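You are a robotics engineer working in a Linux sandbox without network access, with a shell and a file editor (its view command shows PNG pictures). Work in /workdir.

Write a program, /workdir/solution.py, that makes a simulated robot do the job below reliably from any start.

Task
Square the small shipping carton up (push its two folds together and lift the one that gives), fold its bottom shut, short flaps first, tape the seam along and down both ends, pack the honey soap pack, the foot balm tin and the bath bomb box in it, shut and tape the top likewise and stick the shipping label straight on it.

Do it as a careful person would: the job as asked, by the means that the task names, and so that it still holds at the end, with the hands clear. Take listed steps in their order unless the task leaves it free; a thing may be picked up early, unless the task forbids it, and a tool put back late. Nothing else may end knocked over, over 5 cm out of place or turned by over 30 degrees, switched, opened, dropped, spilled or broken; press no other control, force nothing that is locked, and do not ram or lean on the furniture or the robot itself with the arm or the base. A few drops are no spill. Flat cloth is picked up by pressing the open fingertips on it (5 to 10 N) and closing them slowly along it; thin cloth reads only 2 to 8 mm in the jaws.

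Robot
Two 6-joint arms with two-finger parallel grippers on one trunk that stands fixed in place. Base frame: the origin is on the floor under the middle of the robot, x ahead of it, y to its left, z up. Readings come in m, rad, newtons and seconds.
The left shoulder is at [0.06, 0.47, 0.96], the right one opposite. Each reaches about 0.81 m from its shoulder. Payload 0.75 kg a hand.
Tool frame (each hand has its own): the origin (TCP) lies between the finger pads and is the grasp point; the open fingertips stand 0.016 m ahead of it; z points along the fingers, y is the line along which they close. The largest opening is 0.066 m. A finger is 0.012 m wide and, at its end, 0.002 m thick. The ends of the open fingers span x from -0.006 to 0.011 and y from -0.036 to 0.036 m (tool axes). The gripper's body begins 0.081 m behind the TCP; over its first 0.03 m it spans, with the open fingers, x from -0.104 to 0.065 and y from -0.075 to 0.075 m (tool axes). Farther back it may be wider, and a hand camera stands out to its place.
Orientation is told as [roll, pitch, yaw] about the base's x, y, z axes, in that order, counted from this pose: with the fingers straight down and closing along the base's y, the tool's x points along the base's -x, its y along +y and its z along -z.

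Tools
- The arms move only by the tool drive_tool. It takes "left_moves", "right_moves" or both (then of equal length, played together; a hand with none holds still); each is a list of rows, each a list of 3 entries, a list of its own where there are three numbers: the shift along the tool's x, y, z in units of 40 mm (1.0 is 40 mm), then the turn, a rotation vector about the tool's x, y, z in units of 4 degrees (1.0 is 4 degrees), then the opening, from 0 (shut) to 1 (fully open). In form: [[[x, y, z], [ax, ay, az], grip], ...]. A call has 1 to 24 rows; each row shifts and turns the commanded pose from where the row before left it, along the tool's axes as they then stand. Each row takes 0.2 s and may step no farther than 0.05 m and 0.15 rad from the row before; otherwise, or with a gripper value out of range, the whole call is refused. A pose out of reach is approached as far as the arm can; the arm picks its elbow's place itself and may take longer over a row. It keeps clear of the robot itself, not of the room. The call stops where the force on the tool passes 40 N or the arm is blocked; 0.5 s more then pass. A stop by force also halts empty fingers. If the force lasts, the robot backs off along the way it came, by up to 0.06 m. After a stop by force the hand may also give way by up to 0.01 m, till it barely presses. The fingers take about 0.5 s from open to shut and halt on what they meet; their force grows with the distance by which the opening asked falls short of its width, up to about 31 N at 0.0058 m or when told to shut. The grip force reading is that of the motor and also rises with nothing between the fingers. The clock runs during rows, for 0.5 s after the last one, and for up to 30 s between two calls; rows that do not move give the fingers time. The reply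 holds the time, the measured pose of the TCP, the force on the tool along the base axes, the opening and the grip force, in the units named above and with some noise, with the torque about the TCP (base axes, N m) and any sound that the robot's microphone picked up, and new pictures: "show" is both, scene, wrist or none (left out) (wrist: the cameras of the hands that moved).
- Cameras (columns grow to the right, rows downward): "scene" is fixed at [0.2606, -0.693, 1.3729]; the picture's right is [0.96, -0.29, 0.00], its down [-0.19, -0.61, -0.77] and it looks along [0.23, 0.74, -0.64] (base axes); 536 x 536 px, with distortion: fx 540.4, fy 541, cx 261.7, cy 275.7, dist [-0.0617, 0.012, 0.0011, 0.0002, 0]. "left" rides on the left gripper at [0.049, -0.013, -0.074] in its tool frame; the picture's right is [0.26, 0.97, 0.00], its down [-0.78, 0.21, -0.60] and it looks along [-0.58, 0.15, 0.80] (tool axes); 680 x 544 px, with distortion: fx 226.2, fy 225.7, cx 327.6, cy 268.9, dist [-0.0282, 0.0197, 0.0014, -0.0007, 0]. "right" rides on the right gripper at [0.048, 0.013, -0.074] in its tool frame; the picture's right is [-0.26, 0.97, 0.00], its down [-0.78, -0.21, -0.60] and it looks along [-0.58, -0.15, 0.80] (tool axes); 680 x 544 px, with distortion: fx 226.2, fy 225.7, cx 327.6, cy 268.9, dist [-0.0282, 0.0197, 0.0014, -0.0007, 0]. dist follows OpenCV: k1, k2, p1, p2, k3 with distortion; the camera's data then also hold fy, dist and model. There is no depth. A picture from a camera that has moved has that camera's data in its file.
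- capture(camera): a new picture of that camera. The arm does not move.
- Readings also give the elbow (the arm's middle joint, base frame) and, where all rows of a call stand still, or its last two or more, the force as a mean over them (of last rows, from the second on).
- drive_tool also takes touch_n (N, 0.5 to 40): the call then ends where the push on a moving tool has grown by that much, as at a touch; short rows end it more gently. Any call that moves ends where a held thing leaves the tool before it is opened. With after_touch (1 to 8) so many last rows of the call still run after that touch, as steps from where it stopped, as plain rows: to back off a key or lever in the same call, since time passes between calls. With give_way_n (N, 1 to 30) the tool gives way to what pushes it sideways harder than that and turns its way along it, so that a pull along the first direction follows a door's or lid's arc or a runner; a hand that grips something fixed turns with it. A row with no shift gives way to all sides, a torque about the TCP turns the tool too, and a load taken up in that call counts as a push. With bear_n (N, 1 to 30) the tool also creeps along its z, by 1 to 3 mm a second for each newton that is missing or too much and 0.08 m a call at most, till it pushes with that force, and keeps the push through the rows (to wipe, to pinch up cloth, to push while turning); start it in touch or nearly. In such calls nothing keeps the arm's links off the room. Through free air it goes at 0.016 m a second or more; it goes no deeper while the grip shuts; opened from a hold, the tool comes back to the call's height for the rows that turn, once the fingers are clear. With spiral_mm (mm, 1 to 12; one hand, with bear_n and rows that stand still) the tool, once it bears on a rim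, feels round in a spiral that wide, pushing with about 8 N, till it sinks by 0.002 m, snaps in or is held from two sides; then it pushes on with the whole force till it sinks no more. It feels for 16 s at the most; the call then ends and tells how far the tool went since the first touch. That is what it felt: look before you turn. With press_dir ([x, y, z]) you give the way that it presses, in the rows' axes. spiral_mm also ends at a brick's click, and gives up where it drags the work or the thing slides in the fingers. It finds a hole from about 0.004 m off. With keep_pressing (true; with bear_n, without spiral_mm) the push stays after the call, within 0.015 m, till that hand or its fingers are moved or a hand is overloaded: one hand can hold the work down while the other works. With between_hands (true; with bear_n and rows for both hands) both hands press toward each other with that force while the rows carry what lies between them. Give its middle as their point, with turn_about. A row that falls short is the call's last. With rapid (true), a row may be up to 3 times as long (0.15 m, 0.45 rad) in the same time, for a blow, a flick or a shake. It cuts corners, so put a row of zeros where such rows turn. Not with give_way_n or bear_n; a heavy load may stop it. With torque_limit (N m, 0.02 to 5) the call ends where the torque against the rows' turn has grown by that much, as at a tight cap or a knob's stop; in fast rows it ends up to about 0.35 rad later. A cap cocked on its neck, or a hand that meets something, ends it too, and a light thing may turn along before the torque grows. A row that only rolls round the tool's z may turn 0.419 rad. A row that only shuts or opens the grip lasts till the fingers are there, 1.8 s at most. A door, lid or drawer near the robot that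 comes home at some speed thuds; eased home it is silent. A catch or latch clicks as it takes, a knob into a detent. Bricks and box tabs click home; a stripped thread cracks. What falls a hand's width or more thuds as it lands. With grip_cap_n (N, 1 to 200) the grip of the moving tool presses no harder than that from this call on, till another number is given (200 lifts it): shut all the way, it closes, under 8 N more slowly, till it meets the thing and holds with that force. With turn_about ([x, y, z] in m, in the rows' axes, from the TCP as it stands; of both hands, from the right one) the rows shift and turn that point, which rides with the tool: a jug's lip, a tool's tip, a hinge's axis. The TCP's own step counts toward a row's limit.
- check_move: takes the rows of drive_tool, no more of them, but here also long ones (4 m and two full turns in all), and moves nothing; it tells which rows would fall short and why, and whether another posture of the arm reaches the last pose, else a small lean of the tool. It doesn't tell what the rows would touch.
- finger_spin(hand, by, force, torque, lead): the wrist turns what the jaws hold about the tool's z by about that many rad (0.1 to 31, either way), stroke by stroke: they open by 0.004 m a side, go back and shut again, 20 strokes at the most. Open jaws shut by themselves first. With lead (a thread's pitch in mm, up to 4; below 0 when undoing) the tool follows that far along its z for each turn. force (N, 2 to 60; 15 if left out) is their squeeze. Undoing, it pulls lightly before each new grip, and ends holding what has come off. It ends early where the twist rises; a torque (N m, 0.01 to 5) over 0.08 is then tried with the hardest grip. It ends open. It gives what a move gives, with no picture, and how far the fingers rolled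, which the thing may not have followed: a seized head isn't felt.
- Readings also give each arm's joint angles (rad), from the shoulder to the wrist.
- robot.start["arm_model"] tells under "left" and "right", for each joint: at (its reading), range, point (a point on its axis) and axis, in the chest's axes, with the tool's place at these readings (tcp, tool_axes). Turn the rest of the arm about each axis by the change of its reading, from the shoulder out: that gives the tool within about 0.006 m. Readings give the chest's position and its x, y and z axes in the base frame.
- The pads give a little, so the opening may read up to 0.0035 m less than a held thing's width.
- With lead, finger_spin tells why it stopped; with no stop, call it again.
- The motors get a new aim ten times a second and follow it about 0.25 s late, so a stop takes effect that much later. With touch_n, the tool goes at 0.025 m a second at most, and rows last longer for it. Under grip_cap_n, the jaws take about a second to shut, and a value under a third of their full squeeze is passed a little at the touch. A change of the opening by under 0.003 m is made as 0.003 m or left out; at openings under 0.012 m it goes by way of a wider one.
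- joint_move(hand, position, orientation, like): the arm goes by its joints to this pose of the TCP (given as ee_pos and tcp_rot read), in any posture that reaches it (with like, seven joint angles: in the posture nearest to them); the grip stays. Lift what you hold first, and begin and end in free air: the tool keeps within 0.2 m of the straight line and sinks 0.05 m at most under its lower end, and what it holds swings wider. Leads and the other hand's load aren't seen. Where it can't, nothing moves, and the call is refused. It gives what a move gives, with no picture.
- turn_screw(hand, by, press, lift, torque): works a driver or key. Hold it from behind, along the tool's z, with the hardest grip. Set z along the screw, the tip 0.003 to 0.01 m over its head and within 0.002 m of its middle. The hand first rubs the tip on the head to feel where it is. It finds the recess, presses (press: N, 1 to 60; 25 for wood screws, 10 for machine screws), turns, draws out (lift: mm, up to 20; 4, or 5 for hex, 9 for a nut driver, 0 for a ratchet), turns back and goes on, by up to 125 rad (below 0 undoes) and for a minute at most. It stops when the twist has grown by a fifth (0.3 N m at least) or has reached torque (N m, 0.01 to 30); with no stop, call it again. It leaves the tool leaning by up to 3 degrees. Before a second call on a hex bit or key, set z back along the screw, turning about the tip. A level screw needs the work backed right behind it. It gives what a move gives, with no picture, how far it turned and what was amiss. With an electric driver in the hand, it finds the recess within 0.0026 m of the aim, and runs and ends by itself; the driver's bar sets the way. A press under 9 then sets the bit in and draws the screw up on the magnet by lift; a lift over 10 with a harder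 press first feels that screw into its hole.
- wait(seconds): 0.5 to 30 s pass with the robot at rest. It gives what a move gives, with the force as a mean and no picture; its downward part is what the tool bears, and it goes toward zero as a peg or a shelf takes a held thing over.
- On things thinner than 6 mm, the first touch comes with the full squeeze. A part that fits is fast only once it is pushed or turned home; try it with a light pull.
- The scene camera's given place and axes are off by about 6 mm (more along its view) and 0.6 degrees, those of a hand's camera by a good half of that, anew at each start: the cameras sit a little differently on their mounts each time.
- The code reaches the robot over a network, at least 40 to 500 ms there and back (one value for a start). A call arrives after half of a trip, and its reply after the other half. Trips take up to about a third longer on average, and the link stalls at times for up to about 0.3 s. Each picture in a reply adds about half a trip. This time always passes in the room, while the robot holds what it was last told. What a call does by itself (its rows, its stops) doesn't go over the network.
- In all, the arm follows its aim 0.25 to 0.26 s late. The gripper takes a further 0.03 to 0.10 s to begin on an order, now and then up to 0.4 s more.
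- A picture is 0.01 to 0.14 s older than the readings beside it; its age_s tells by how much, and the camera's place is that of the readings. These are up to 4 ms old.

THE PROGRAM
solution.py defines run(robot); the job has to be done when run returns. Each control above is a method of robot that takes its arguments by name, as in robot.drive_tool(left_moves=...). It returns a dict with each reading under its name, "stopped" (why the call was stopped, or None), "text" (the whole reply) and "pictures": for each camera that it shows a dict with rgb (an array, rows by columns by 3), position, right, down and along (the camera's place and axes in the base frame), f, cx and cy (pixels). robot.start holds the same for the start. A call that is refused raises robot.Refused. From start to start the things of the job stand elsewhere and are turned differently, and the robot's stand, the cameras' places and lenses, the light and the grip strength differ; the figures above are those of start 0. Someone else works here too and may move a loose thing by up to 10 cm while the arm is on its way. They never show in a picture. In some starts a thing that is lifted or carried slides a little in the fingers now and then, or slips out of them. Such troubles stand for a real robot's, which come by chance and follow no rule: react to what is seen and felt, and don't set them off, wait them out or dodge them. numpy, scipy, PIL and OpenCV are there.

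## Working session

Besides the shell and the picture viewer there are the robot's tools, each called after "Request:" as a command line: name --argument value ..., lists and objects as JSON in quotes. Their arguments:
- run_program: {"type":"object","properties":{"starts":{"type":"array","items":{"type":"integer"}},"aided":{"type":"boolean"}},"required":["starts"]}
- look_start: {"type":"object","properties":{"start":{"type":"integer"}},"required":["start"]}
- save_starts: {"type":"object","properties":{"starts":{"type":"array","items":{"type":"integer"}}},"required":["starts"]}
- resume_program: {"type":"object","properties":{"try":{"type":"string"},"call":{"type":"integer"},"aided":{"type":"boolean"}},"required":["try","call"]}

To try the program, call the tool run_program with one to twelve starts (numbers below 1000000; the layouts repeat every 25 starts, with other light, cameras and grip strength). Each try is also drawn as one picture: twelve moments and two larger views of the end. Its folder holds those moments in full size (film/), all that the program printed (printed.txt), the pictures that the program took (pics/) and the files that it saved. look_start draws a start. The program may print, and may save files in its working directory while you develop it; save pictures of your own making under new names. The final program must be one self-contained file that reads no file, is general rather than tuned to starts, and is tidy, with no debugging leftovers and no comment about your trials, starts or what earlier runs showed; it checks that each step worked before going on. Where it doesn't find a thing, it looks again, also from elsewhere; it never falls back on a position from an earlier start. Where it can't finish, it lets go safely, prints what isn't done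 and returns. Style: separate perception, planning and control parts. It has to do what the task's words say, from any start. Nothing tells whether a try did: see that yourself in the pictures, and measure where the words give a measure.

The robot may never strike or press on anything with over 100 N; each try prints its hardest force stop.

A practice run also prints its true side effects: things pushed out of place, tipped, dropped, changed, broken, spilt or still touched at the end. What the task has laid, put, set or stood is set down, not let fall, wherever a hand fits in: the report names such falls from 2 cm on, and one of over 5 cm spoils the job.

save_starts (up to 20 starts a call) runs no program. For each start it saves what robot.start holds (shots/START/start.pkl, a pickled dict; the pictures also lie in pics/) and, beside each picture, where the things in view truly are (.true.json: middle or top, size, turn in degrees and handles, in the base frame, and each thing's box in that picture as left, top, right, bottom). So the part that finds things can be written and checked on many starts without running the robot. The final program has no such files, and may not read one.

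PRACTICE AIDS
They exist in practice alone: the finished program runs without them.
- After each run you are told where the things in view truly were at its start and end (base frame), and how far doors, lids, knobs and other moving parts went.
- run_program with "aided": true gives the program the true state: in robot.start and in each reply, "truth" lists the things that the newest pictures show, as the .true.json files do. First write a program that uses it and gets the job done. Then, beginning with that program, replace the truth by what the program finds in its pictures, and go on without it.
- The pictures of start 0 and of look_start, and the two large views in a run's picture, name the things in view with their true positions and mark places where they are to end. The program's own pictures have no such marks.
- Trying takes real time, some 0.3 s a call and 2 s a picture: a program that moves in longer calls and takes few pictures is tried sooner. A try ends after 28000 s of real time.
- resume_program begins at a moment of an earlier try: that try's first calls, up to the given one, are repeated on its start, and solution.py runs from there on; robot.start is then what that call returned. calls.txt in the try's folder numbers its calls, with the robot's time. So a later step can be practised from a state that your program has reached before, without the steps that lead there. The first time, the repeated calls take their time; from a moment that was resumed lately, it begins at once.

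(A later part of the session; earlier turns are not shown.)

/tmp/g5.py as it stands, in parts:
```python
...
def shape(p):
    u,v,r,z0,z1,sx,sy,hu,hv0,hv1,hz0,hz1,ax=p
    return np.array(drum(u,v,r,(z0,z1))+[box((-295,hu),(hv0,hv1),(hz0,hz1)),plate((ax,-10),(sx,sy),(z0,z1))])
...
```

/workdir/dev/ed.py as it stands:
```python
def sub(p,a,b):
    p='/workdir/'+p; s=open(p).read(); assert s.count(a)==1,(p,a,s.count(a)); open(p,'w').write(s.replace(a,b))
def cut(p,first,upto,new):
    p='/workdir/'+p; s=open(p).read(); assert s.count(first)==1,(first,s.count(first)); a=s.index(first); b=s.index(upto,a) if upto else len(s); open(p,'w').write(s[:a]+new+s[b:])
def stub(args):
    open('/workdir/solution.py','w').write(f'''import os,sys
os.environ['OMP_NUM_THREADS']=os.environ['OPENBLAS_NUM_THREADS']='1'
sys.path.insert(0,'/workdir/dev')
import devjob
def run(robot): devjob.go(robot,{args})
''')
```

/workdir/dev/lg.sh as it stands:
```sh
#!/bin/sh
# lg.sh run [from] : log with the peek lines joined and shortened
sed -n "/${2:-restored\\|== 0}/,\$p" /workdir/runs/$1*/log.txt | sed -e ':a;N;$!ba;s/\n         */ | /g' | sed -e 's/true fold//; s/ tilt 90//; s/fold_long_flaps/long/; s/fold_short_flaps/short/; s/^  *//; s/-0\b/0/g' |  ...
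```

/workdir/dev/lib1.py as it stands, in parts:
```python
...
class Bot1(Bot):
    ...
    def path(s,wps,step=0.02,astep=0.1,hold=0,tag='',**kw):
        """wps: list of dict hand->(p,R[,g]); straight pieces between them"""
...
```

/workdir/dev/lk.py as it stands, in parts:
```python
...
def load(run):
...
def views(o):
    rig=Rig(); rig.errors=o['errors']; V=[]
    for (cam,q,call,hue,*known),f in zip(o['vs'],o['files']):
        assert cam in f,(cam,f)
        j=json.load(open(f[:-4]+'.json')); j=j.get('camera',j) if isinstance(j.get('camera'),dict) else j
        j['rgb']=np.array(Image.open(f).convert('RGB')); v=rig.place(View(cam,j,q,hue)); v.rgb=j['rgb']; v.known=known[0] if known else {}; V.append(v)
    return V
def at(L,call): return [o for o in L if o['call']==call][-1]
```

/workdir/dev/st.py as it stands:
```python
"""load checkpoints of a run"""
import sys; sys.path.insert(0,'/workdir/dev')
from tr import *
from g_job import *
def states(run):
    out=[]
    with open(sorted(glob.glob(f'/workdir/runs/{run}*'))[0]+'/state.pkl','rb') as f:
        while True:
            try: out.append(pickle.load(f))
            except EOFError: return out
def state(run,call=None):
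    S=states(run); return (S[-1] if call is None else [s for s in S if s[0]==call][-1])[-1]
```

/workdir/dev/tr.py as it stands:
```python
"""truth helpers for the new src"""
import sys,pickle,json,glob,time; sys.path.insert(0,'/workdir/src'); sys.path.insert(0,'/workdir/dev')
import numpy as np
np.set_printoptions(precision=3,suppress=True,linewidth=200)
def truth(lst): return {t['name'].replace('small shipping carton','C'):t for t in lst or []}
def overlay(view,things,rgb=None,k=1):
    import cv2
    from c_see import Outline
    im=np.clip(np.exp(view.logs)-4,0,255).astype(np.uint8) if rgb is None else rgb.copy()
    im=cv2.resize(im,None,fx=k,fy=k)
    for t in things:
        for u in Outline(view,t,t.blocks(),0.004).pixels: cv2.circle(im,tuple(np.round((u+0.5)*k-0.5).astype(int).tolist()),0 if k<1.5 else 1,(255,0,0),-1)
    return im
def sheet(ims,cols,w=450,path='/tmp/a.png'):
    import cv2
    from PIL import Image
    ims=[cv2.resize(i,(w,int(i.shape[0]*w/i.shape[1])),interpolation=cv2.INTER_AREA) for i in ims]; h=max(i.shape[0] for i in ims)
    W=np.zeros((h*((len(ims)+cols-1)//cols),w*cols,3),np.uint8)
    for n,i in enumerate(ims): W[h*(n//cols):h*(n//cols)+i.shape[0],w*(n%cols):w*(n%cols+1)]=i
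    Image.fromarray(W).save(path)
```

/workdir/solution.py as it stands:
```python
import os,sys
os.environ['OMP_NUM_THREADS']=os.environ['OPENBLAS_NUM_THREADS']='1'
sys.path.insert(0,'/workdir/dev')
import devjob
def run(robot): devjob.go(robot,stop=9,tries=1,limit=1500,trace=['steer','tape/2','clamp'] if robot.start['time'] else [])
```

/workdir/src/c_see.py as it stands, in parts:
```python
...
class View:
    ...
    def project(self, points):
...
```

```bash
cd /workdir && sh dev/lg.sh 068_start2 "" 200 | head -130
```

```text
restored /workdir/runs/067_start2/state.pkl 603 6
== 6 tape the seam of the bottom #603 t797 cpu1
confirm #609 t803 tape gun [478 -554 769] 5 err[0 -1 0] yaw 5.0 tilt 0 agree 0.84 0s
ready for fetch_gun #610 right room 12 
fetch_gun:133 #611 R[427 -577 762] lag[0 1 0] a0.6 w45.8 F[0 -1 1]
fetch_gun:134 #612 R[426 -577 761] lag[0 0 1] a0.4 w21.8 F[2 0 3]
fetch_gun:137 #613 R[425 -577 840] lag[1 1 2] a0.2 w21.8 F[1 1 -6]
fetch_gun:139 #614 R[427 -578 1022] lag[0 1 0] a0.1 w21.8 F[0 1 -5]
gun_in_view #624 t827 tape gun [568 -239 1115] -157 err[4 2 -9] yaw -154.0 tilt 78 agree 0.54 0s
confirm #632 t835 carton [431 -81 864] az-39.9 [92 51 53 102 94] err[-1 0 -2]~1  92.1 [53 53 98 96] [1 0 ? 0] yaw -40.0 agree 0.91 0s
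ready for tape #635 left room 12 
tape:179 #644 L[373 -36 942] lag[1 3 -11] a1.4 w30.1 F[-1 1 7]
press [0 0 4] #646 L[374 -34 934] lag[0 1 1] a0.4 w29.8 F[0 0 12]
locate #650 t855 carton [432 -80 864] az-39.6 [90 90 90 90 90] err[0 0 -3]~1  90.7 [91 91 97 96] [0 ? ? 0] yaw -39.0 agree 0.95 0s
set_roller:165 #651 R[589 -210 1052] lag[0 1 0] a0.4 w21.8 F[0 -1 -2]
press [-18 15 0] #656 R[571 -193 1054] lag[0 -1 -3] a2.2 w21.8 F[6 -2 -4]
roller in hand [176 22 94] | [0 0 -3]~1  90.7 [91 91 97 96] [0 ? ? 0] yaw -40.0 tape gun [588 -207 993] 140 err[12 -2 -6] yaw 145.0 tilt 89
heard rip #659 roller[129 -1 -47]
heard rip #660 roller[128 0 -36]
heard rip #664 roller[127 1 -1]
tape:183 #664 R[569 -190 1110] lag[2 -4 -3] a2.1 w22.1 F[3 -3 -5]
set_roller:165 #665 R[542 -169 1131] lag[2 -2 -1] a0.6 w21.8 F[4 1 -4]
press [0 0 -8] #667 R[542 -171 1122] lag[1 0 1] a0.5 w21.8 F[0 -1 2]
roller in hand [174 22 93] | [0 0 -2]~1  90.8 [91 91 97 96] [0 ? ? 0] yaw -40.0 tape gun [560 -187 1065] 146 err[13 -4 -2] yaw 145.0 tilt 90
heard rip #669 roller[104 -2 11]
heard rip #671 roller[81 -1 12]
heard rip #673 roller[63 0 13]
tape:185 #674 R[493 -129 1125] lag[-2 1 1] a0.7 w21.8 F[2 0 5]
tape:187 #677 L[355 -17 1010] lag[0 0 0] a0.2 w65.9 F[2 -2 1]
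tape:190 #685 L[504 -44 915] lag[-3 -1 -3] a0.9 w45.1 F[0 -1 1]
press [0 0 2] #687 L[503 -44 914] lag[-3 -1 0] a0.8 w45.8 F[2 -2 7]
heard rip #688 roller[47 0 13]
heard rip #690 roller[28 1 12]
heard rip #692 roller[9 1 13]
heard rip #694 roller[-9 1 15]
heard rip #696 roller[-29 1 15]
heard rip #698 roller[-55 2 16]
heard rip #699 roller[-69 1 15]
heard rip #700 roller[-82 1 15]
tape:192 #702 R[338 0 1123] lag[0 -1 2] a0.5 w21.8 F[0 0 1]
set_roller:165 #703 R[214 100 1043] lag[1 1 2] a0.6 w21.8 F[0 1 -3]
press [17 -14 0] #707 R[232 86 1047] lag[0 1 -1] a1.6 w21.8 F[-3 6 -3]
roller in hand [167 28 89] | [3 -2 -2]~1  90.8 [91 91 97 96] [0 ? 0 ?] yaw -40.0 tape gun [272 52 1036] -40 err[3 6 12] yaw -40.0 tilt 91
heard rip #709 roller[-129 1 -15]
heard rip #711 roller[-128 2 -32]
tape:193 #714 R[233 87 993] lag[-1 -1 -2] a1.6 w22.1 F[-3 2 -1]
heard snap #722 roller[-188 0 32]
tape:194 #723 R[282 46 1149] lag[-1 1 -2] a0.3 w21.8 F[-1 1 -4]
tape:195 #726 L[514 -28 955] lag[0 -1 -3] a0.5 w45.1 F[0 1 -2]
return_gun:146 #732 R[426 -577 893] lag[1 0 -1] a0.6 w21.8 F[0 -1 -4]
return_gun:148 #733 R[428 -578 767] lag[-2 1 -1] a0.7 w21.8 F[-1 0 0]
let_go:167 #734 R[426 -577 765] lag[0 0 1] a0.7 w49.6 F[-1 -1 1]
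return_gun:151 #735 R[428 -577 873] lag[-1 0 -1] a0.6 w49.6 F[0 0 -2]
locate #743 t978 carton [429 -76 864] az-40.0 [91 90 90 90 90] err[0 -1 -2]~1  90.8 [91 91 97 96] [0 ? 0 0] yaw -40.0 agree 0.89 1s
== 7 turn the carton over #743 t978 cpu6
confirm #757 t997 carton [428 -75 864] az-40.2 [91 90 90 90 90] err[0 0 -2]~1  90.8 [91 91 97 96] [0 1 0 0] yaw -40.0 agree 0.92 0s
ready for turn_over #762 right room 12 to [428 -75 795] -110
clamp.0 #763 R[473 -201 839] lag[1 1 3] a0.6 w65.6 F[-1 -1 1] L[383 52 841] lag[-1 -2 1] a0.4 w65.9 F[-1 2 2] | [0 0 -2]~1  90.8 [91 ? 97 96] [0 1 0 0] yaw -40.0
clamp.1 #765 R[469 -192 839] lag[3 -1 3] a0.4 w65.9 F[6 -12 1] L[386 44 843] lag[-1 -1 -1] a0.5 w65.9 F[-9 17 4] | [0 -3 -2]~2  90.8 [? 91 97 96] [0 1 0 0] yaw -41.0
clamp.0 #767 R[471 -191 925] lag[1 -1 1] a0.7 w65.9 F[5 -11 -1] L[387 45 922] lag[-2 -2 3] a0.7 w65.9 F[-5 10 -3] | [-1 -5 -85]~3  90.7 [0 91 97 96] [? ? ? ?] yaw -41.0 tilt 91
clamp.1 #769 R[471 -191 920] lag[2 -1 2] a0.6 w65.9 F[3 -11 0] L[387 45 924] lag[0 -2 4] a0.8 w65.9 F[-8 12 1] | [-8 -7 -83]~19  90.7 [0 91 97 96] [? ? ? ?] yaw -41.0 tilt 104
clamp.2 #771 R[470 -190 916] lag[2 -2 2] a0.7 w65.9 F[3 -11 0] L[389 46 925] lag[1 -2 5] a1.0 w65.9 F[-7 13 1] | [-15 -9 -79]~36  90.7 [0 91 97 96] [? ? ? ?] yaw -44.0 tilt 117
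clamp.3 #773 R[470 -190 913] lag[0 -2 0] a0.5 w65.9 F[2 -11 0] L[390 45 927] lag[2 -1 5] a1.0 w65.9 F[-7 11 1] | [-21 -10 -74]~54  90.7 [0 91 97 0] [? 1 0 ?] yaw -49.0 tilt 130
clamp.4 #775 R[468 -192 909] lag[-1 -1 1] a0.6 w65.9 F[4 -10 -2] L[395 46 928] lag[-2 -1 4] a0.6 w65.9 F[-4 11 3] | [-28 -10 -67]~68  90.7 [0 90 97 0] [? 1 0 ?] yaw -58.0 tilt 139
clamp.5 #777 R[462 -193 908] lag[1 -1 1] a0.7 w65.9 F[5 -11 -5] L[398 46 929] lag[-2 -2 3] a0.6 w65.9 F[-3 11 3] | [37 -17 -60]~67  90.6 [0 90 91 0] [? ? 0 1] yaw -68.0 tilt 145
clamp.6 #779 R[458 -195 907] lag[-1 0 1] a0.9 w65.9 F[6 -12 -6] L[397 44 930] lag[1 1 2] a0.4 w65.9 F[-2 12 1] | [37 -15 -51]~68  90.6 [0 94 ? 0] [0 90 96 1] yaw -79.0 tilt 145
clamp.7 #781 R[453 -197 909] lag[0 0 1] a0.7 w65.9 F[5 -11 -5] L[399 45 931] lag[0 1 0] a0.4 w65.9 F[0 10 0] | [40 -14 -43]~69  90.6 [0 94 91 1] [? 90 96 ?] yaw -90.0 tilt 138
clamp.8 #783 R[449 -198 911] lag[0 0 2] a0.9 w65.9 F[4 -10 -5] L[401 46 931] lag[1 1 1] a0.1 w65.9 F[0 10 0] | [-23 -6 -35]~73  90.6 [0 93 91 1] [? 90 95 ?] yaw -98.0 tilt 128
clamp.9 #785 R[447 -199 914] lag[1 0 3] a0.8 w65.9 F[1 -10 -5] L[402 46 931] lag[2 2 -1] a0.2 w65.9 F[-1 11 0] | [-15 -4 -30]~61  90.6 [0 93 0 1] [95 ? ? 90] yaw -104.0 tilt 116
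clamp.10 #787 R[447 -199 919] lag[1 0 3] a1.1 w65.9 F[-1 -11 -4] L[405 47 928] lag[1 1 0] a0.4 w65.9 F[0 11 -1] | [-8 -2 -26]~52  90.6 [0 93 0 1] [95 ? ? 90] yaw -108.0 tilt 103
clamp.11 #789 R[447 -198 923] lag[2 0 3] a0.8 w65.9 F[-2 -11 0] L[407 48 922] lag[1 0 3] a0.6 w65.9 F[-2 12 0] | [1 0 -23]~47  90.5 [0 0 0 1] [95 93 ? 90] yaw -109.0
clamp.12 #791 R[446 -197 828] lag[2 -2 0] a0.8 w65.9 F[-2 -14 4] L[406 49 826] lag[2 0 2] a0.8 w65.9 F[-2 16 3] | [1 -1 72]~48  90.5 [? ? ? ?] [95 93 0 90] yaw -110.0
clamp.0 #793 R[451 -207 826] lag[0 0 3] a0.5 w65.6 F[-1 0 1] L[405 56 827] lag[1 1 1] a0.6 w65.9 F[1 -2 -3] | [3 -1 72]~49  90.5 [? ? ? ?] [95 93 90 1] yaw -108.0
clamp.1 #795 R[459 -238 870] lag[0 1 -1] a0.4 w65.6 F[1 0 -1] L[397 86 867] lag[1 1 1] a0.5 w65.9 F[1 0 -2] | [3 -1 72]~49  90.5 [? ? ? ?] [95 93 0 90] yaw -108.0
locate #807 t1055 carton [426 -76 792] az-108.3 [90 1 3 -1 1] err[0 -2 0]~1  90.5 [1 0 0 0] [90 ? 95 93] yaw -108.0 agree 0.88 1s
== 8 pack the goods #807 t1055 cpu8
confirm #814 t1063 carton [426 -76 792] az-108.5 [90 1 3 -1 0] err[0 -2 0]~1  90.5 [1 0 0 0] [90 90 ? 93] yaw -108.0 agree 0.83 0s
ready for bring #815 left room 12 to [395 25 792] -42
lug:212 #816 L[460 28 900] lag[1 2 -1] a0.3 w35.8 F[0 0 1]
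lug:212 #817 L[460 28 899] lag[2 1 0] a0.3 w2.2 F[1 -1 6]
lug:213 #818 L[312 100 900] lag[1 0 -1] a0.3 w2.2 F[1 -1 -1]
lug:215 #819 L[311 100 900] lag[1 0 0] a0.4 w36.2 F[0 -2 0]
lug:216 #820 L[312 99 940] lag[1 0 0] a0.3 w36.2 F[0 0 -1]
locate #829 t1087 carton [395 24 792] az-41.8 [89 0 2 2 0] err[0 -1 0]~1  90.5 [1 0 0 0] [90 90 94 93] yaw -42.0 agree 0.88 1s
confirm #844 t1106 carton [395 25 792] az-41.7 [89 0 2 2 0] err[0 0 0]~1  90.5 [1 0 0 0] [90 90 94 93] yaw -42.0 agree 0.78 0s
ready for splay #850 right room 12 to [395 25 792] -42
lug:212 #851 R[344 -31 902] lag[-1 0 1] a0.1 w35.8 F[0 0 0] L[446 78 904] lag[-1 2 -2] a0.3 w35.8 F[1 0 2]
lug:212 #852 R[343 -31 901] lag[0 0 2] a0.2 w2.6 F[-1 -2 4] L[448 80 903] lag[-2 0 -1] a0.3 w2.2 F[0 0 3]
lug:213 #854 R[304 -75 859] lag[0 0 -1] a0.3 w2.6 F[1 1 3] L[488 125 860] lag[-2 -1 -1] a0.9 w2.6 F[-1 0 2]
lug:215 #855 R[303 -75 858] lag[1 0 0] a0.3 w35.8 F[0 0 2] L[486 123 859] lag[-1 1 -1] a0.4 w36.8 F[-4 1 1]
lug:216 #856 R[278 -105 868] lag[0 1 1] a0.6 w35.5 F[0 1 -2] L[511 155 869] lag[0 -2 0] a0.3 w36.5 F[-2 1 2]
locate #867 t1140 carton [391 23 792] az-41.1 [89 -37 -36 2 1] err[0 -1 0]~1  90.5 [-36 -36 0 0] [90 90 ? 92] yaw -41.0 agree 0.91 1s
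confirm #876 t1151 carton [391 23 792] az-41.4 [89 -37 -36 1 1] err[-1 -1 0]~1  90.5 [-36 -36 0 0] [90 90 ? 92] yaw -41.0 agree 0.91 0s
ready for bring #877 left room 12 to [405 45 792] -45
lug:212 #878 L[307 95 899] lag[1 1 0] a0.3 w35.8 F[0 0 1]
lug:212 #879 L[307 95 898] lag[0 1 1] a0.2 w2.2 F[1 0 6]
lug:213 #880 L[326 123 898] lag[1 0 1] a0.1 w2.2 F[0 -1 -1]
lug:215 #881 L[326 123 897] lag[1 0 1] a0.1 w36.2 F[1 -2 0]
lug:216 #882 L[327 124 938] lag[0 0 1] a0.4 w36.2 F[0 0 -2]
locate #890 t1169 carton [405 45 791] az-45.1 [89 -37 -35 0 1] err[0 0 -1]~0  90.5 [-36 -36 0 1] [90 ? 94 92] yaw -45.0 agree 0.90 1s
confirm #898 t1179 honey soa [495 426 754] 174 err[1 0 0] yaw -5.0 tilt 0 agree 0.87 0s
ready for take #901 left room 4 to [364 47 769] 45
take:155 #902 L[489 428 768] lag[0 -2 -1] a0.6 w65.9 F[0 0 1]
take:156 #903 L[489 428 767] lag[0 -1 0] a0.3 w49.3 F[0 1 4]
move_good:174 #905 L[368 51 953] lag[1 -1 1] a0.3 w49.3 F[-3 3 -1]
move_good:177 #908 L[369 50 781] lag[0 1 1] a0.5 w49.3 F[0 1 0]
let_go:167 #909 L[368 49 781] lag[0 2 1] a0.4 w55.0 F[0 1 1]
move_good:179 #910 L[369 51 975] lag[0 -1 -1] a0.5 w55.0 F[0 -1 -2]
locate #918 t1214 carton [405 45 791] az-45.3 [89 -37 -36 0 1] err[0 -1 -1]~0  90.5 [-36 -36 0 1] [90 90 94 90] yaw -45.0 agree 0.91 0s
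confirm #928 t1226 foot balm [598 425 756] -174 err[1 1 0] yaw -20.0 tilt 0 agree 0.78 0s
ready for take #929 left room 8 to [402 0 772] 45
take:155 #930 L[600 430 770] lag[0 0 1] a0.2 w65.9 F[1 -1 1]
take:156 #931 L[600 430 770] lag[0 -1 1] a0.2 w52.5 F[-2 0 3]
move_good:174 #933 L[403 6 961] lag[2 0 -2] a0.3 w52.5 F[4 -3 0]
move_good:177 #936 L[406 5 787] lag[-2 1 1] a0.2 w52.5 F[1 -1 0]
let_go:167 #937 L[407 5 786] lag[-2 1 1] a0.3 w59.5 F[1 -1 0]
move_good:179 #938 L[407 9 979] lag[-2 -3 1] a0.4 w59.5 F[-4 4 -2]
locate #946 t1259 carton [405 45 791] az-45.2 [89 -36 -36 0 1] err[0 0 -1]~0  90.5 [-36 -36 0 1] [90 90 91 90] yaw -45.0 agree 0.94 1s
confirm #954 t1269 bath bomb [448 349 761] 164 err[1 1 0] yaw 164.0 tilt 0 agree 0.89 0s
ready for take #955 left room 12 to [448 48 777] -135
take:155 #956 L[447 343 782] lag[-1 1 0] a0.3 w65.6 F[1 0 1]
take:156 #957 L[447 343 782] lag[-1 0 0] a0.3 w51.2 F[1 -1 3]
move_good:174 #959 L[440 47 970] lag[2 0 0] a0.3 w51.2 F[-2 4 -2]
move_good:177 #962 L[440 45 798] lag[2 2 0] a0.4 w51.2 F[0 0 -1]
let_go:167 #963 L[440 45 797] lag[2 1 1] a0.3 w59.2 F[-1 1 0]
move_good:179 #964 L[441 46 988] lag[1 1 2] a0.1 w59.2 F[-3 4 -2]
locate #972 t1301 carton [405 45 791] az-45.3 [89 -37 -36 0 1] err[0 -1 -1]~0  90.5 [-36 -36 0 1] [90 90 90 90] yaw -45.0 agree 0.91 0s
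== end #972 t1301 cpu21
```

```bash
cd /workdir; export OMP_NUM_THREADS=1; cat > /tmp/k2.py <<'EOF'
import sys; sys.path.insert(0,'/workdir/dev')
from lk import *
from tr import *
L=load('068_start2'); ims=[]
for call in (743,757,807,972):
    o=at(L,call); V=views(o); c=o['result']
    for v in V:
        k=2; im=cv2.resize(v.rgb,None,fx=k,fy=k); p=(v.project(c.middle)*k).astype(int); x0=int(np.clip(p[0]-300,0,im.shape[1]-600)); y0=int(np.clip(p[1]-300,0,im.shape[0]-600)); ims.append(im[y0:y0+600,x0:x0+600])
sheet(ims,3,400)
EOF
python3 /tmp/k2.py; PYTHONPATH=dev python3 -c "
from ed import *
stub(\"tries=1,limit=1500,trace=['label','dab']\")"
```

```text
(no output)
```

View /tmp/a.png

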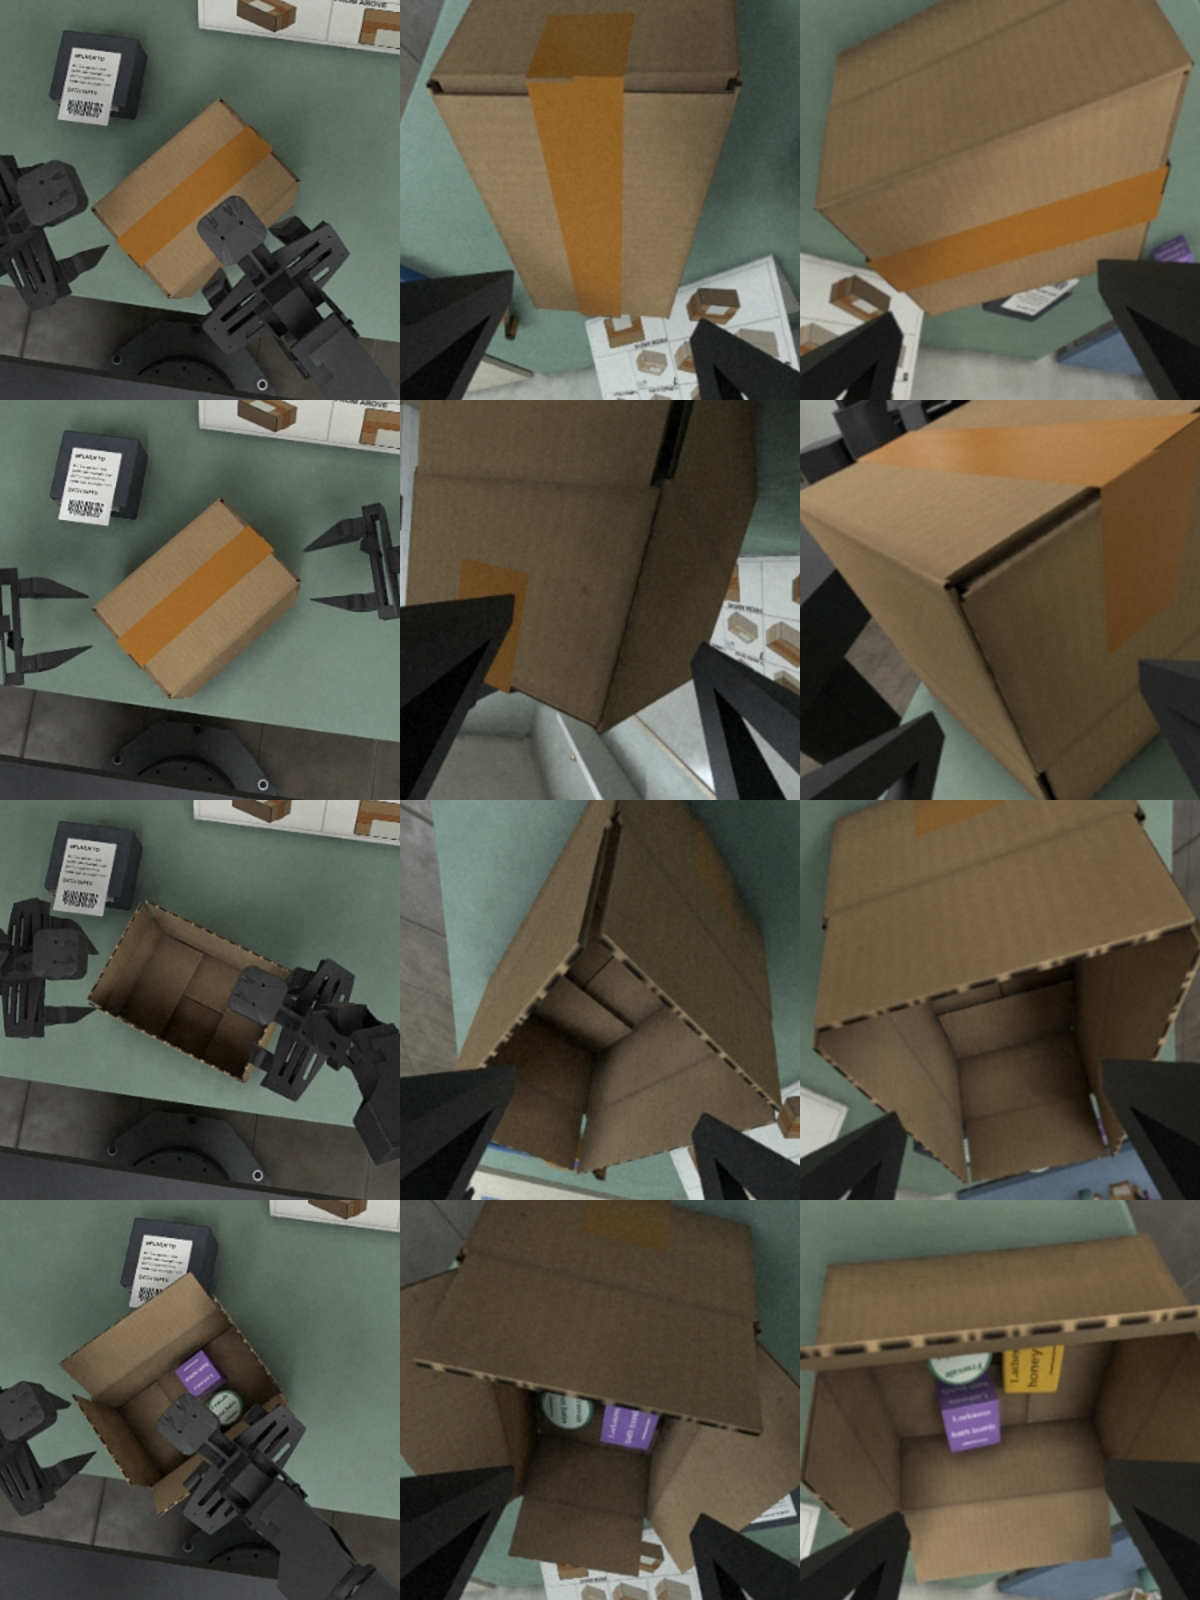

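```bash
cd /workdir && grep -h "heard" runs/064_start2/log.txt | cut -c1-200 | tail -8; grep -h -i "rip" runs/054*/log.txt | cut -c1-220 | head -12; grep -h -i "rip" runs/052*/log.txt | cut -c1-200 | head -30
```

```text
      heard rip #519
      heard rip, rip, rip, rip #529
      heard rip #530
[edge] t=399 R[0.141 0.074 1.056] e[-10.   1.   2.] F[-5.  4. -2.] w22 a1.7 HEARD rip
[down] t=402 R[0.152 0.072 1.049] e[-6.  2.  4.] F[-6.  3. -1.] w23 a1.8 HEARD rip
[down] t=405 R[0.153 0.072 1.032] e[-5.  2.  2.] F[-5.  3. -1.] w23 a1.9 HEARD rip
[in] t=343 R[ 0.57  -0.129  1.058] e[ 4. -7.  4.] F[ 8.  0. -3.] w22 a1.8 HEARD rip
[up] t=347 R[ 0.554 -0.119  1.073] e[ 1. -2.  3.] F[ 5. -2. -5.] w23 a2.5 HEARD rip
[up] t=349 R[ 0.553 -0.118  1.093] e[ 1. -1.  4.] F[ 5. -2. -6.] w23 a2.3 HEARD rip
[over] t=355 R[ 0.534 -0.108  1.121] e[-1.  1.  1.] F[3. 2. 5.] w22 a0.6 HEARD rip
[over] t=358 R[ 0.509 -0.096  1.124] e[ 2. -0.  1.] F[3. 1. 5.] w22 a0.7 HEARD rip
[over] t=360 R[ 0.479 -0.082  1.13 ] e[0. 0. 3.] F[3. 0. 6.] w22 a0.5 HEARD rip
[over] t=361 R[ 0.464 -0.074  1.131] e[-1.  2.  4.] F[3. 1. 5.] w22 a0.5 HEARD rip
[top] t=369 R[ 0.413 -0.053  1.135] e[ 3. -3.  5.] F[3. 1. 5.] w22 a0.8 HEARD rip, rip
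[top] t=372 R[ 0.373 -0.035  1.138] e[ 2. -3.  8.] F[2. 0. 7.] w22 a1.0 HEARD rip
[top] t=374 R[ 0.347 -0.022  1.139] e[ 4. -3.  9.] F[2. 0. 6.] w22 a1.3 HEARD rip
[top] t=376 R[ 0.32  -0.009  1.138] e[ 4. -3.  8.] F[2. 1. 6.] w22 a1.0 HEARD rip
[top] t=378 R[0.292 0.003 1.138] e[ 1. -2.  9.] F[ 1. -0.  7.] w22 a0.9 HEARD rip
[edge] t=394 R[0.152 0.07  1.064] e[ 4. -2. 19.] F[-1.  3.  4.] w22 a2.2 HEARD rip
[edge] t=396 R[0.163 0.067 1.061] e[ 9. -2. 18.] F[-1.  2.  4.] w22 a2.3 HEARD rip
[down] t=400 R[0.18  0.063 1.05 ] e[17. -2. 16.] F[-1.  0.  5.] w23 a3.0 HEARD rip
```

```bash
cd /workdir && wc -l src/*.py dev/*.py && ls runs | tail -5
```

```text
   169 src/a_geo.py
   240 src/b_things.py
   420 src/c_see.py
   424 src/d_plan.py
   329 src/d_ways.py
   207 src/e_ctl.py
   247 src/f_work.py
   284 src/g_job.py
   137 dev/devjob.py
    30 dev/dry.py
    11 dev/ed.py
    14 dev/layouts.py
    83 dev/lib0.py
   111 dev/lib1.py
    44 dev/lib2.py
    61 dev/lib3.py
    27 dev/lk.py
    30 dev/mock.py
    17 dev/mont.py
    12 dev/st.py
    24 dev/top.py
    20 dev/tr.py
    62 dev/v3.py
    34 dev/v4.py
    23 dev/vis0.py
    27 dev/why.py
    33 dev/worlds.py
  3120 total
064_start20
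065_start2
066_start2
067_start2
068_start2
```

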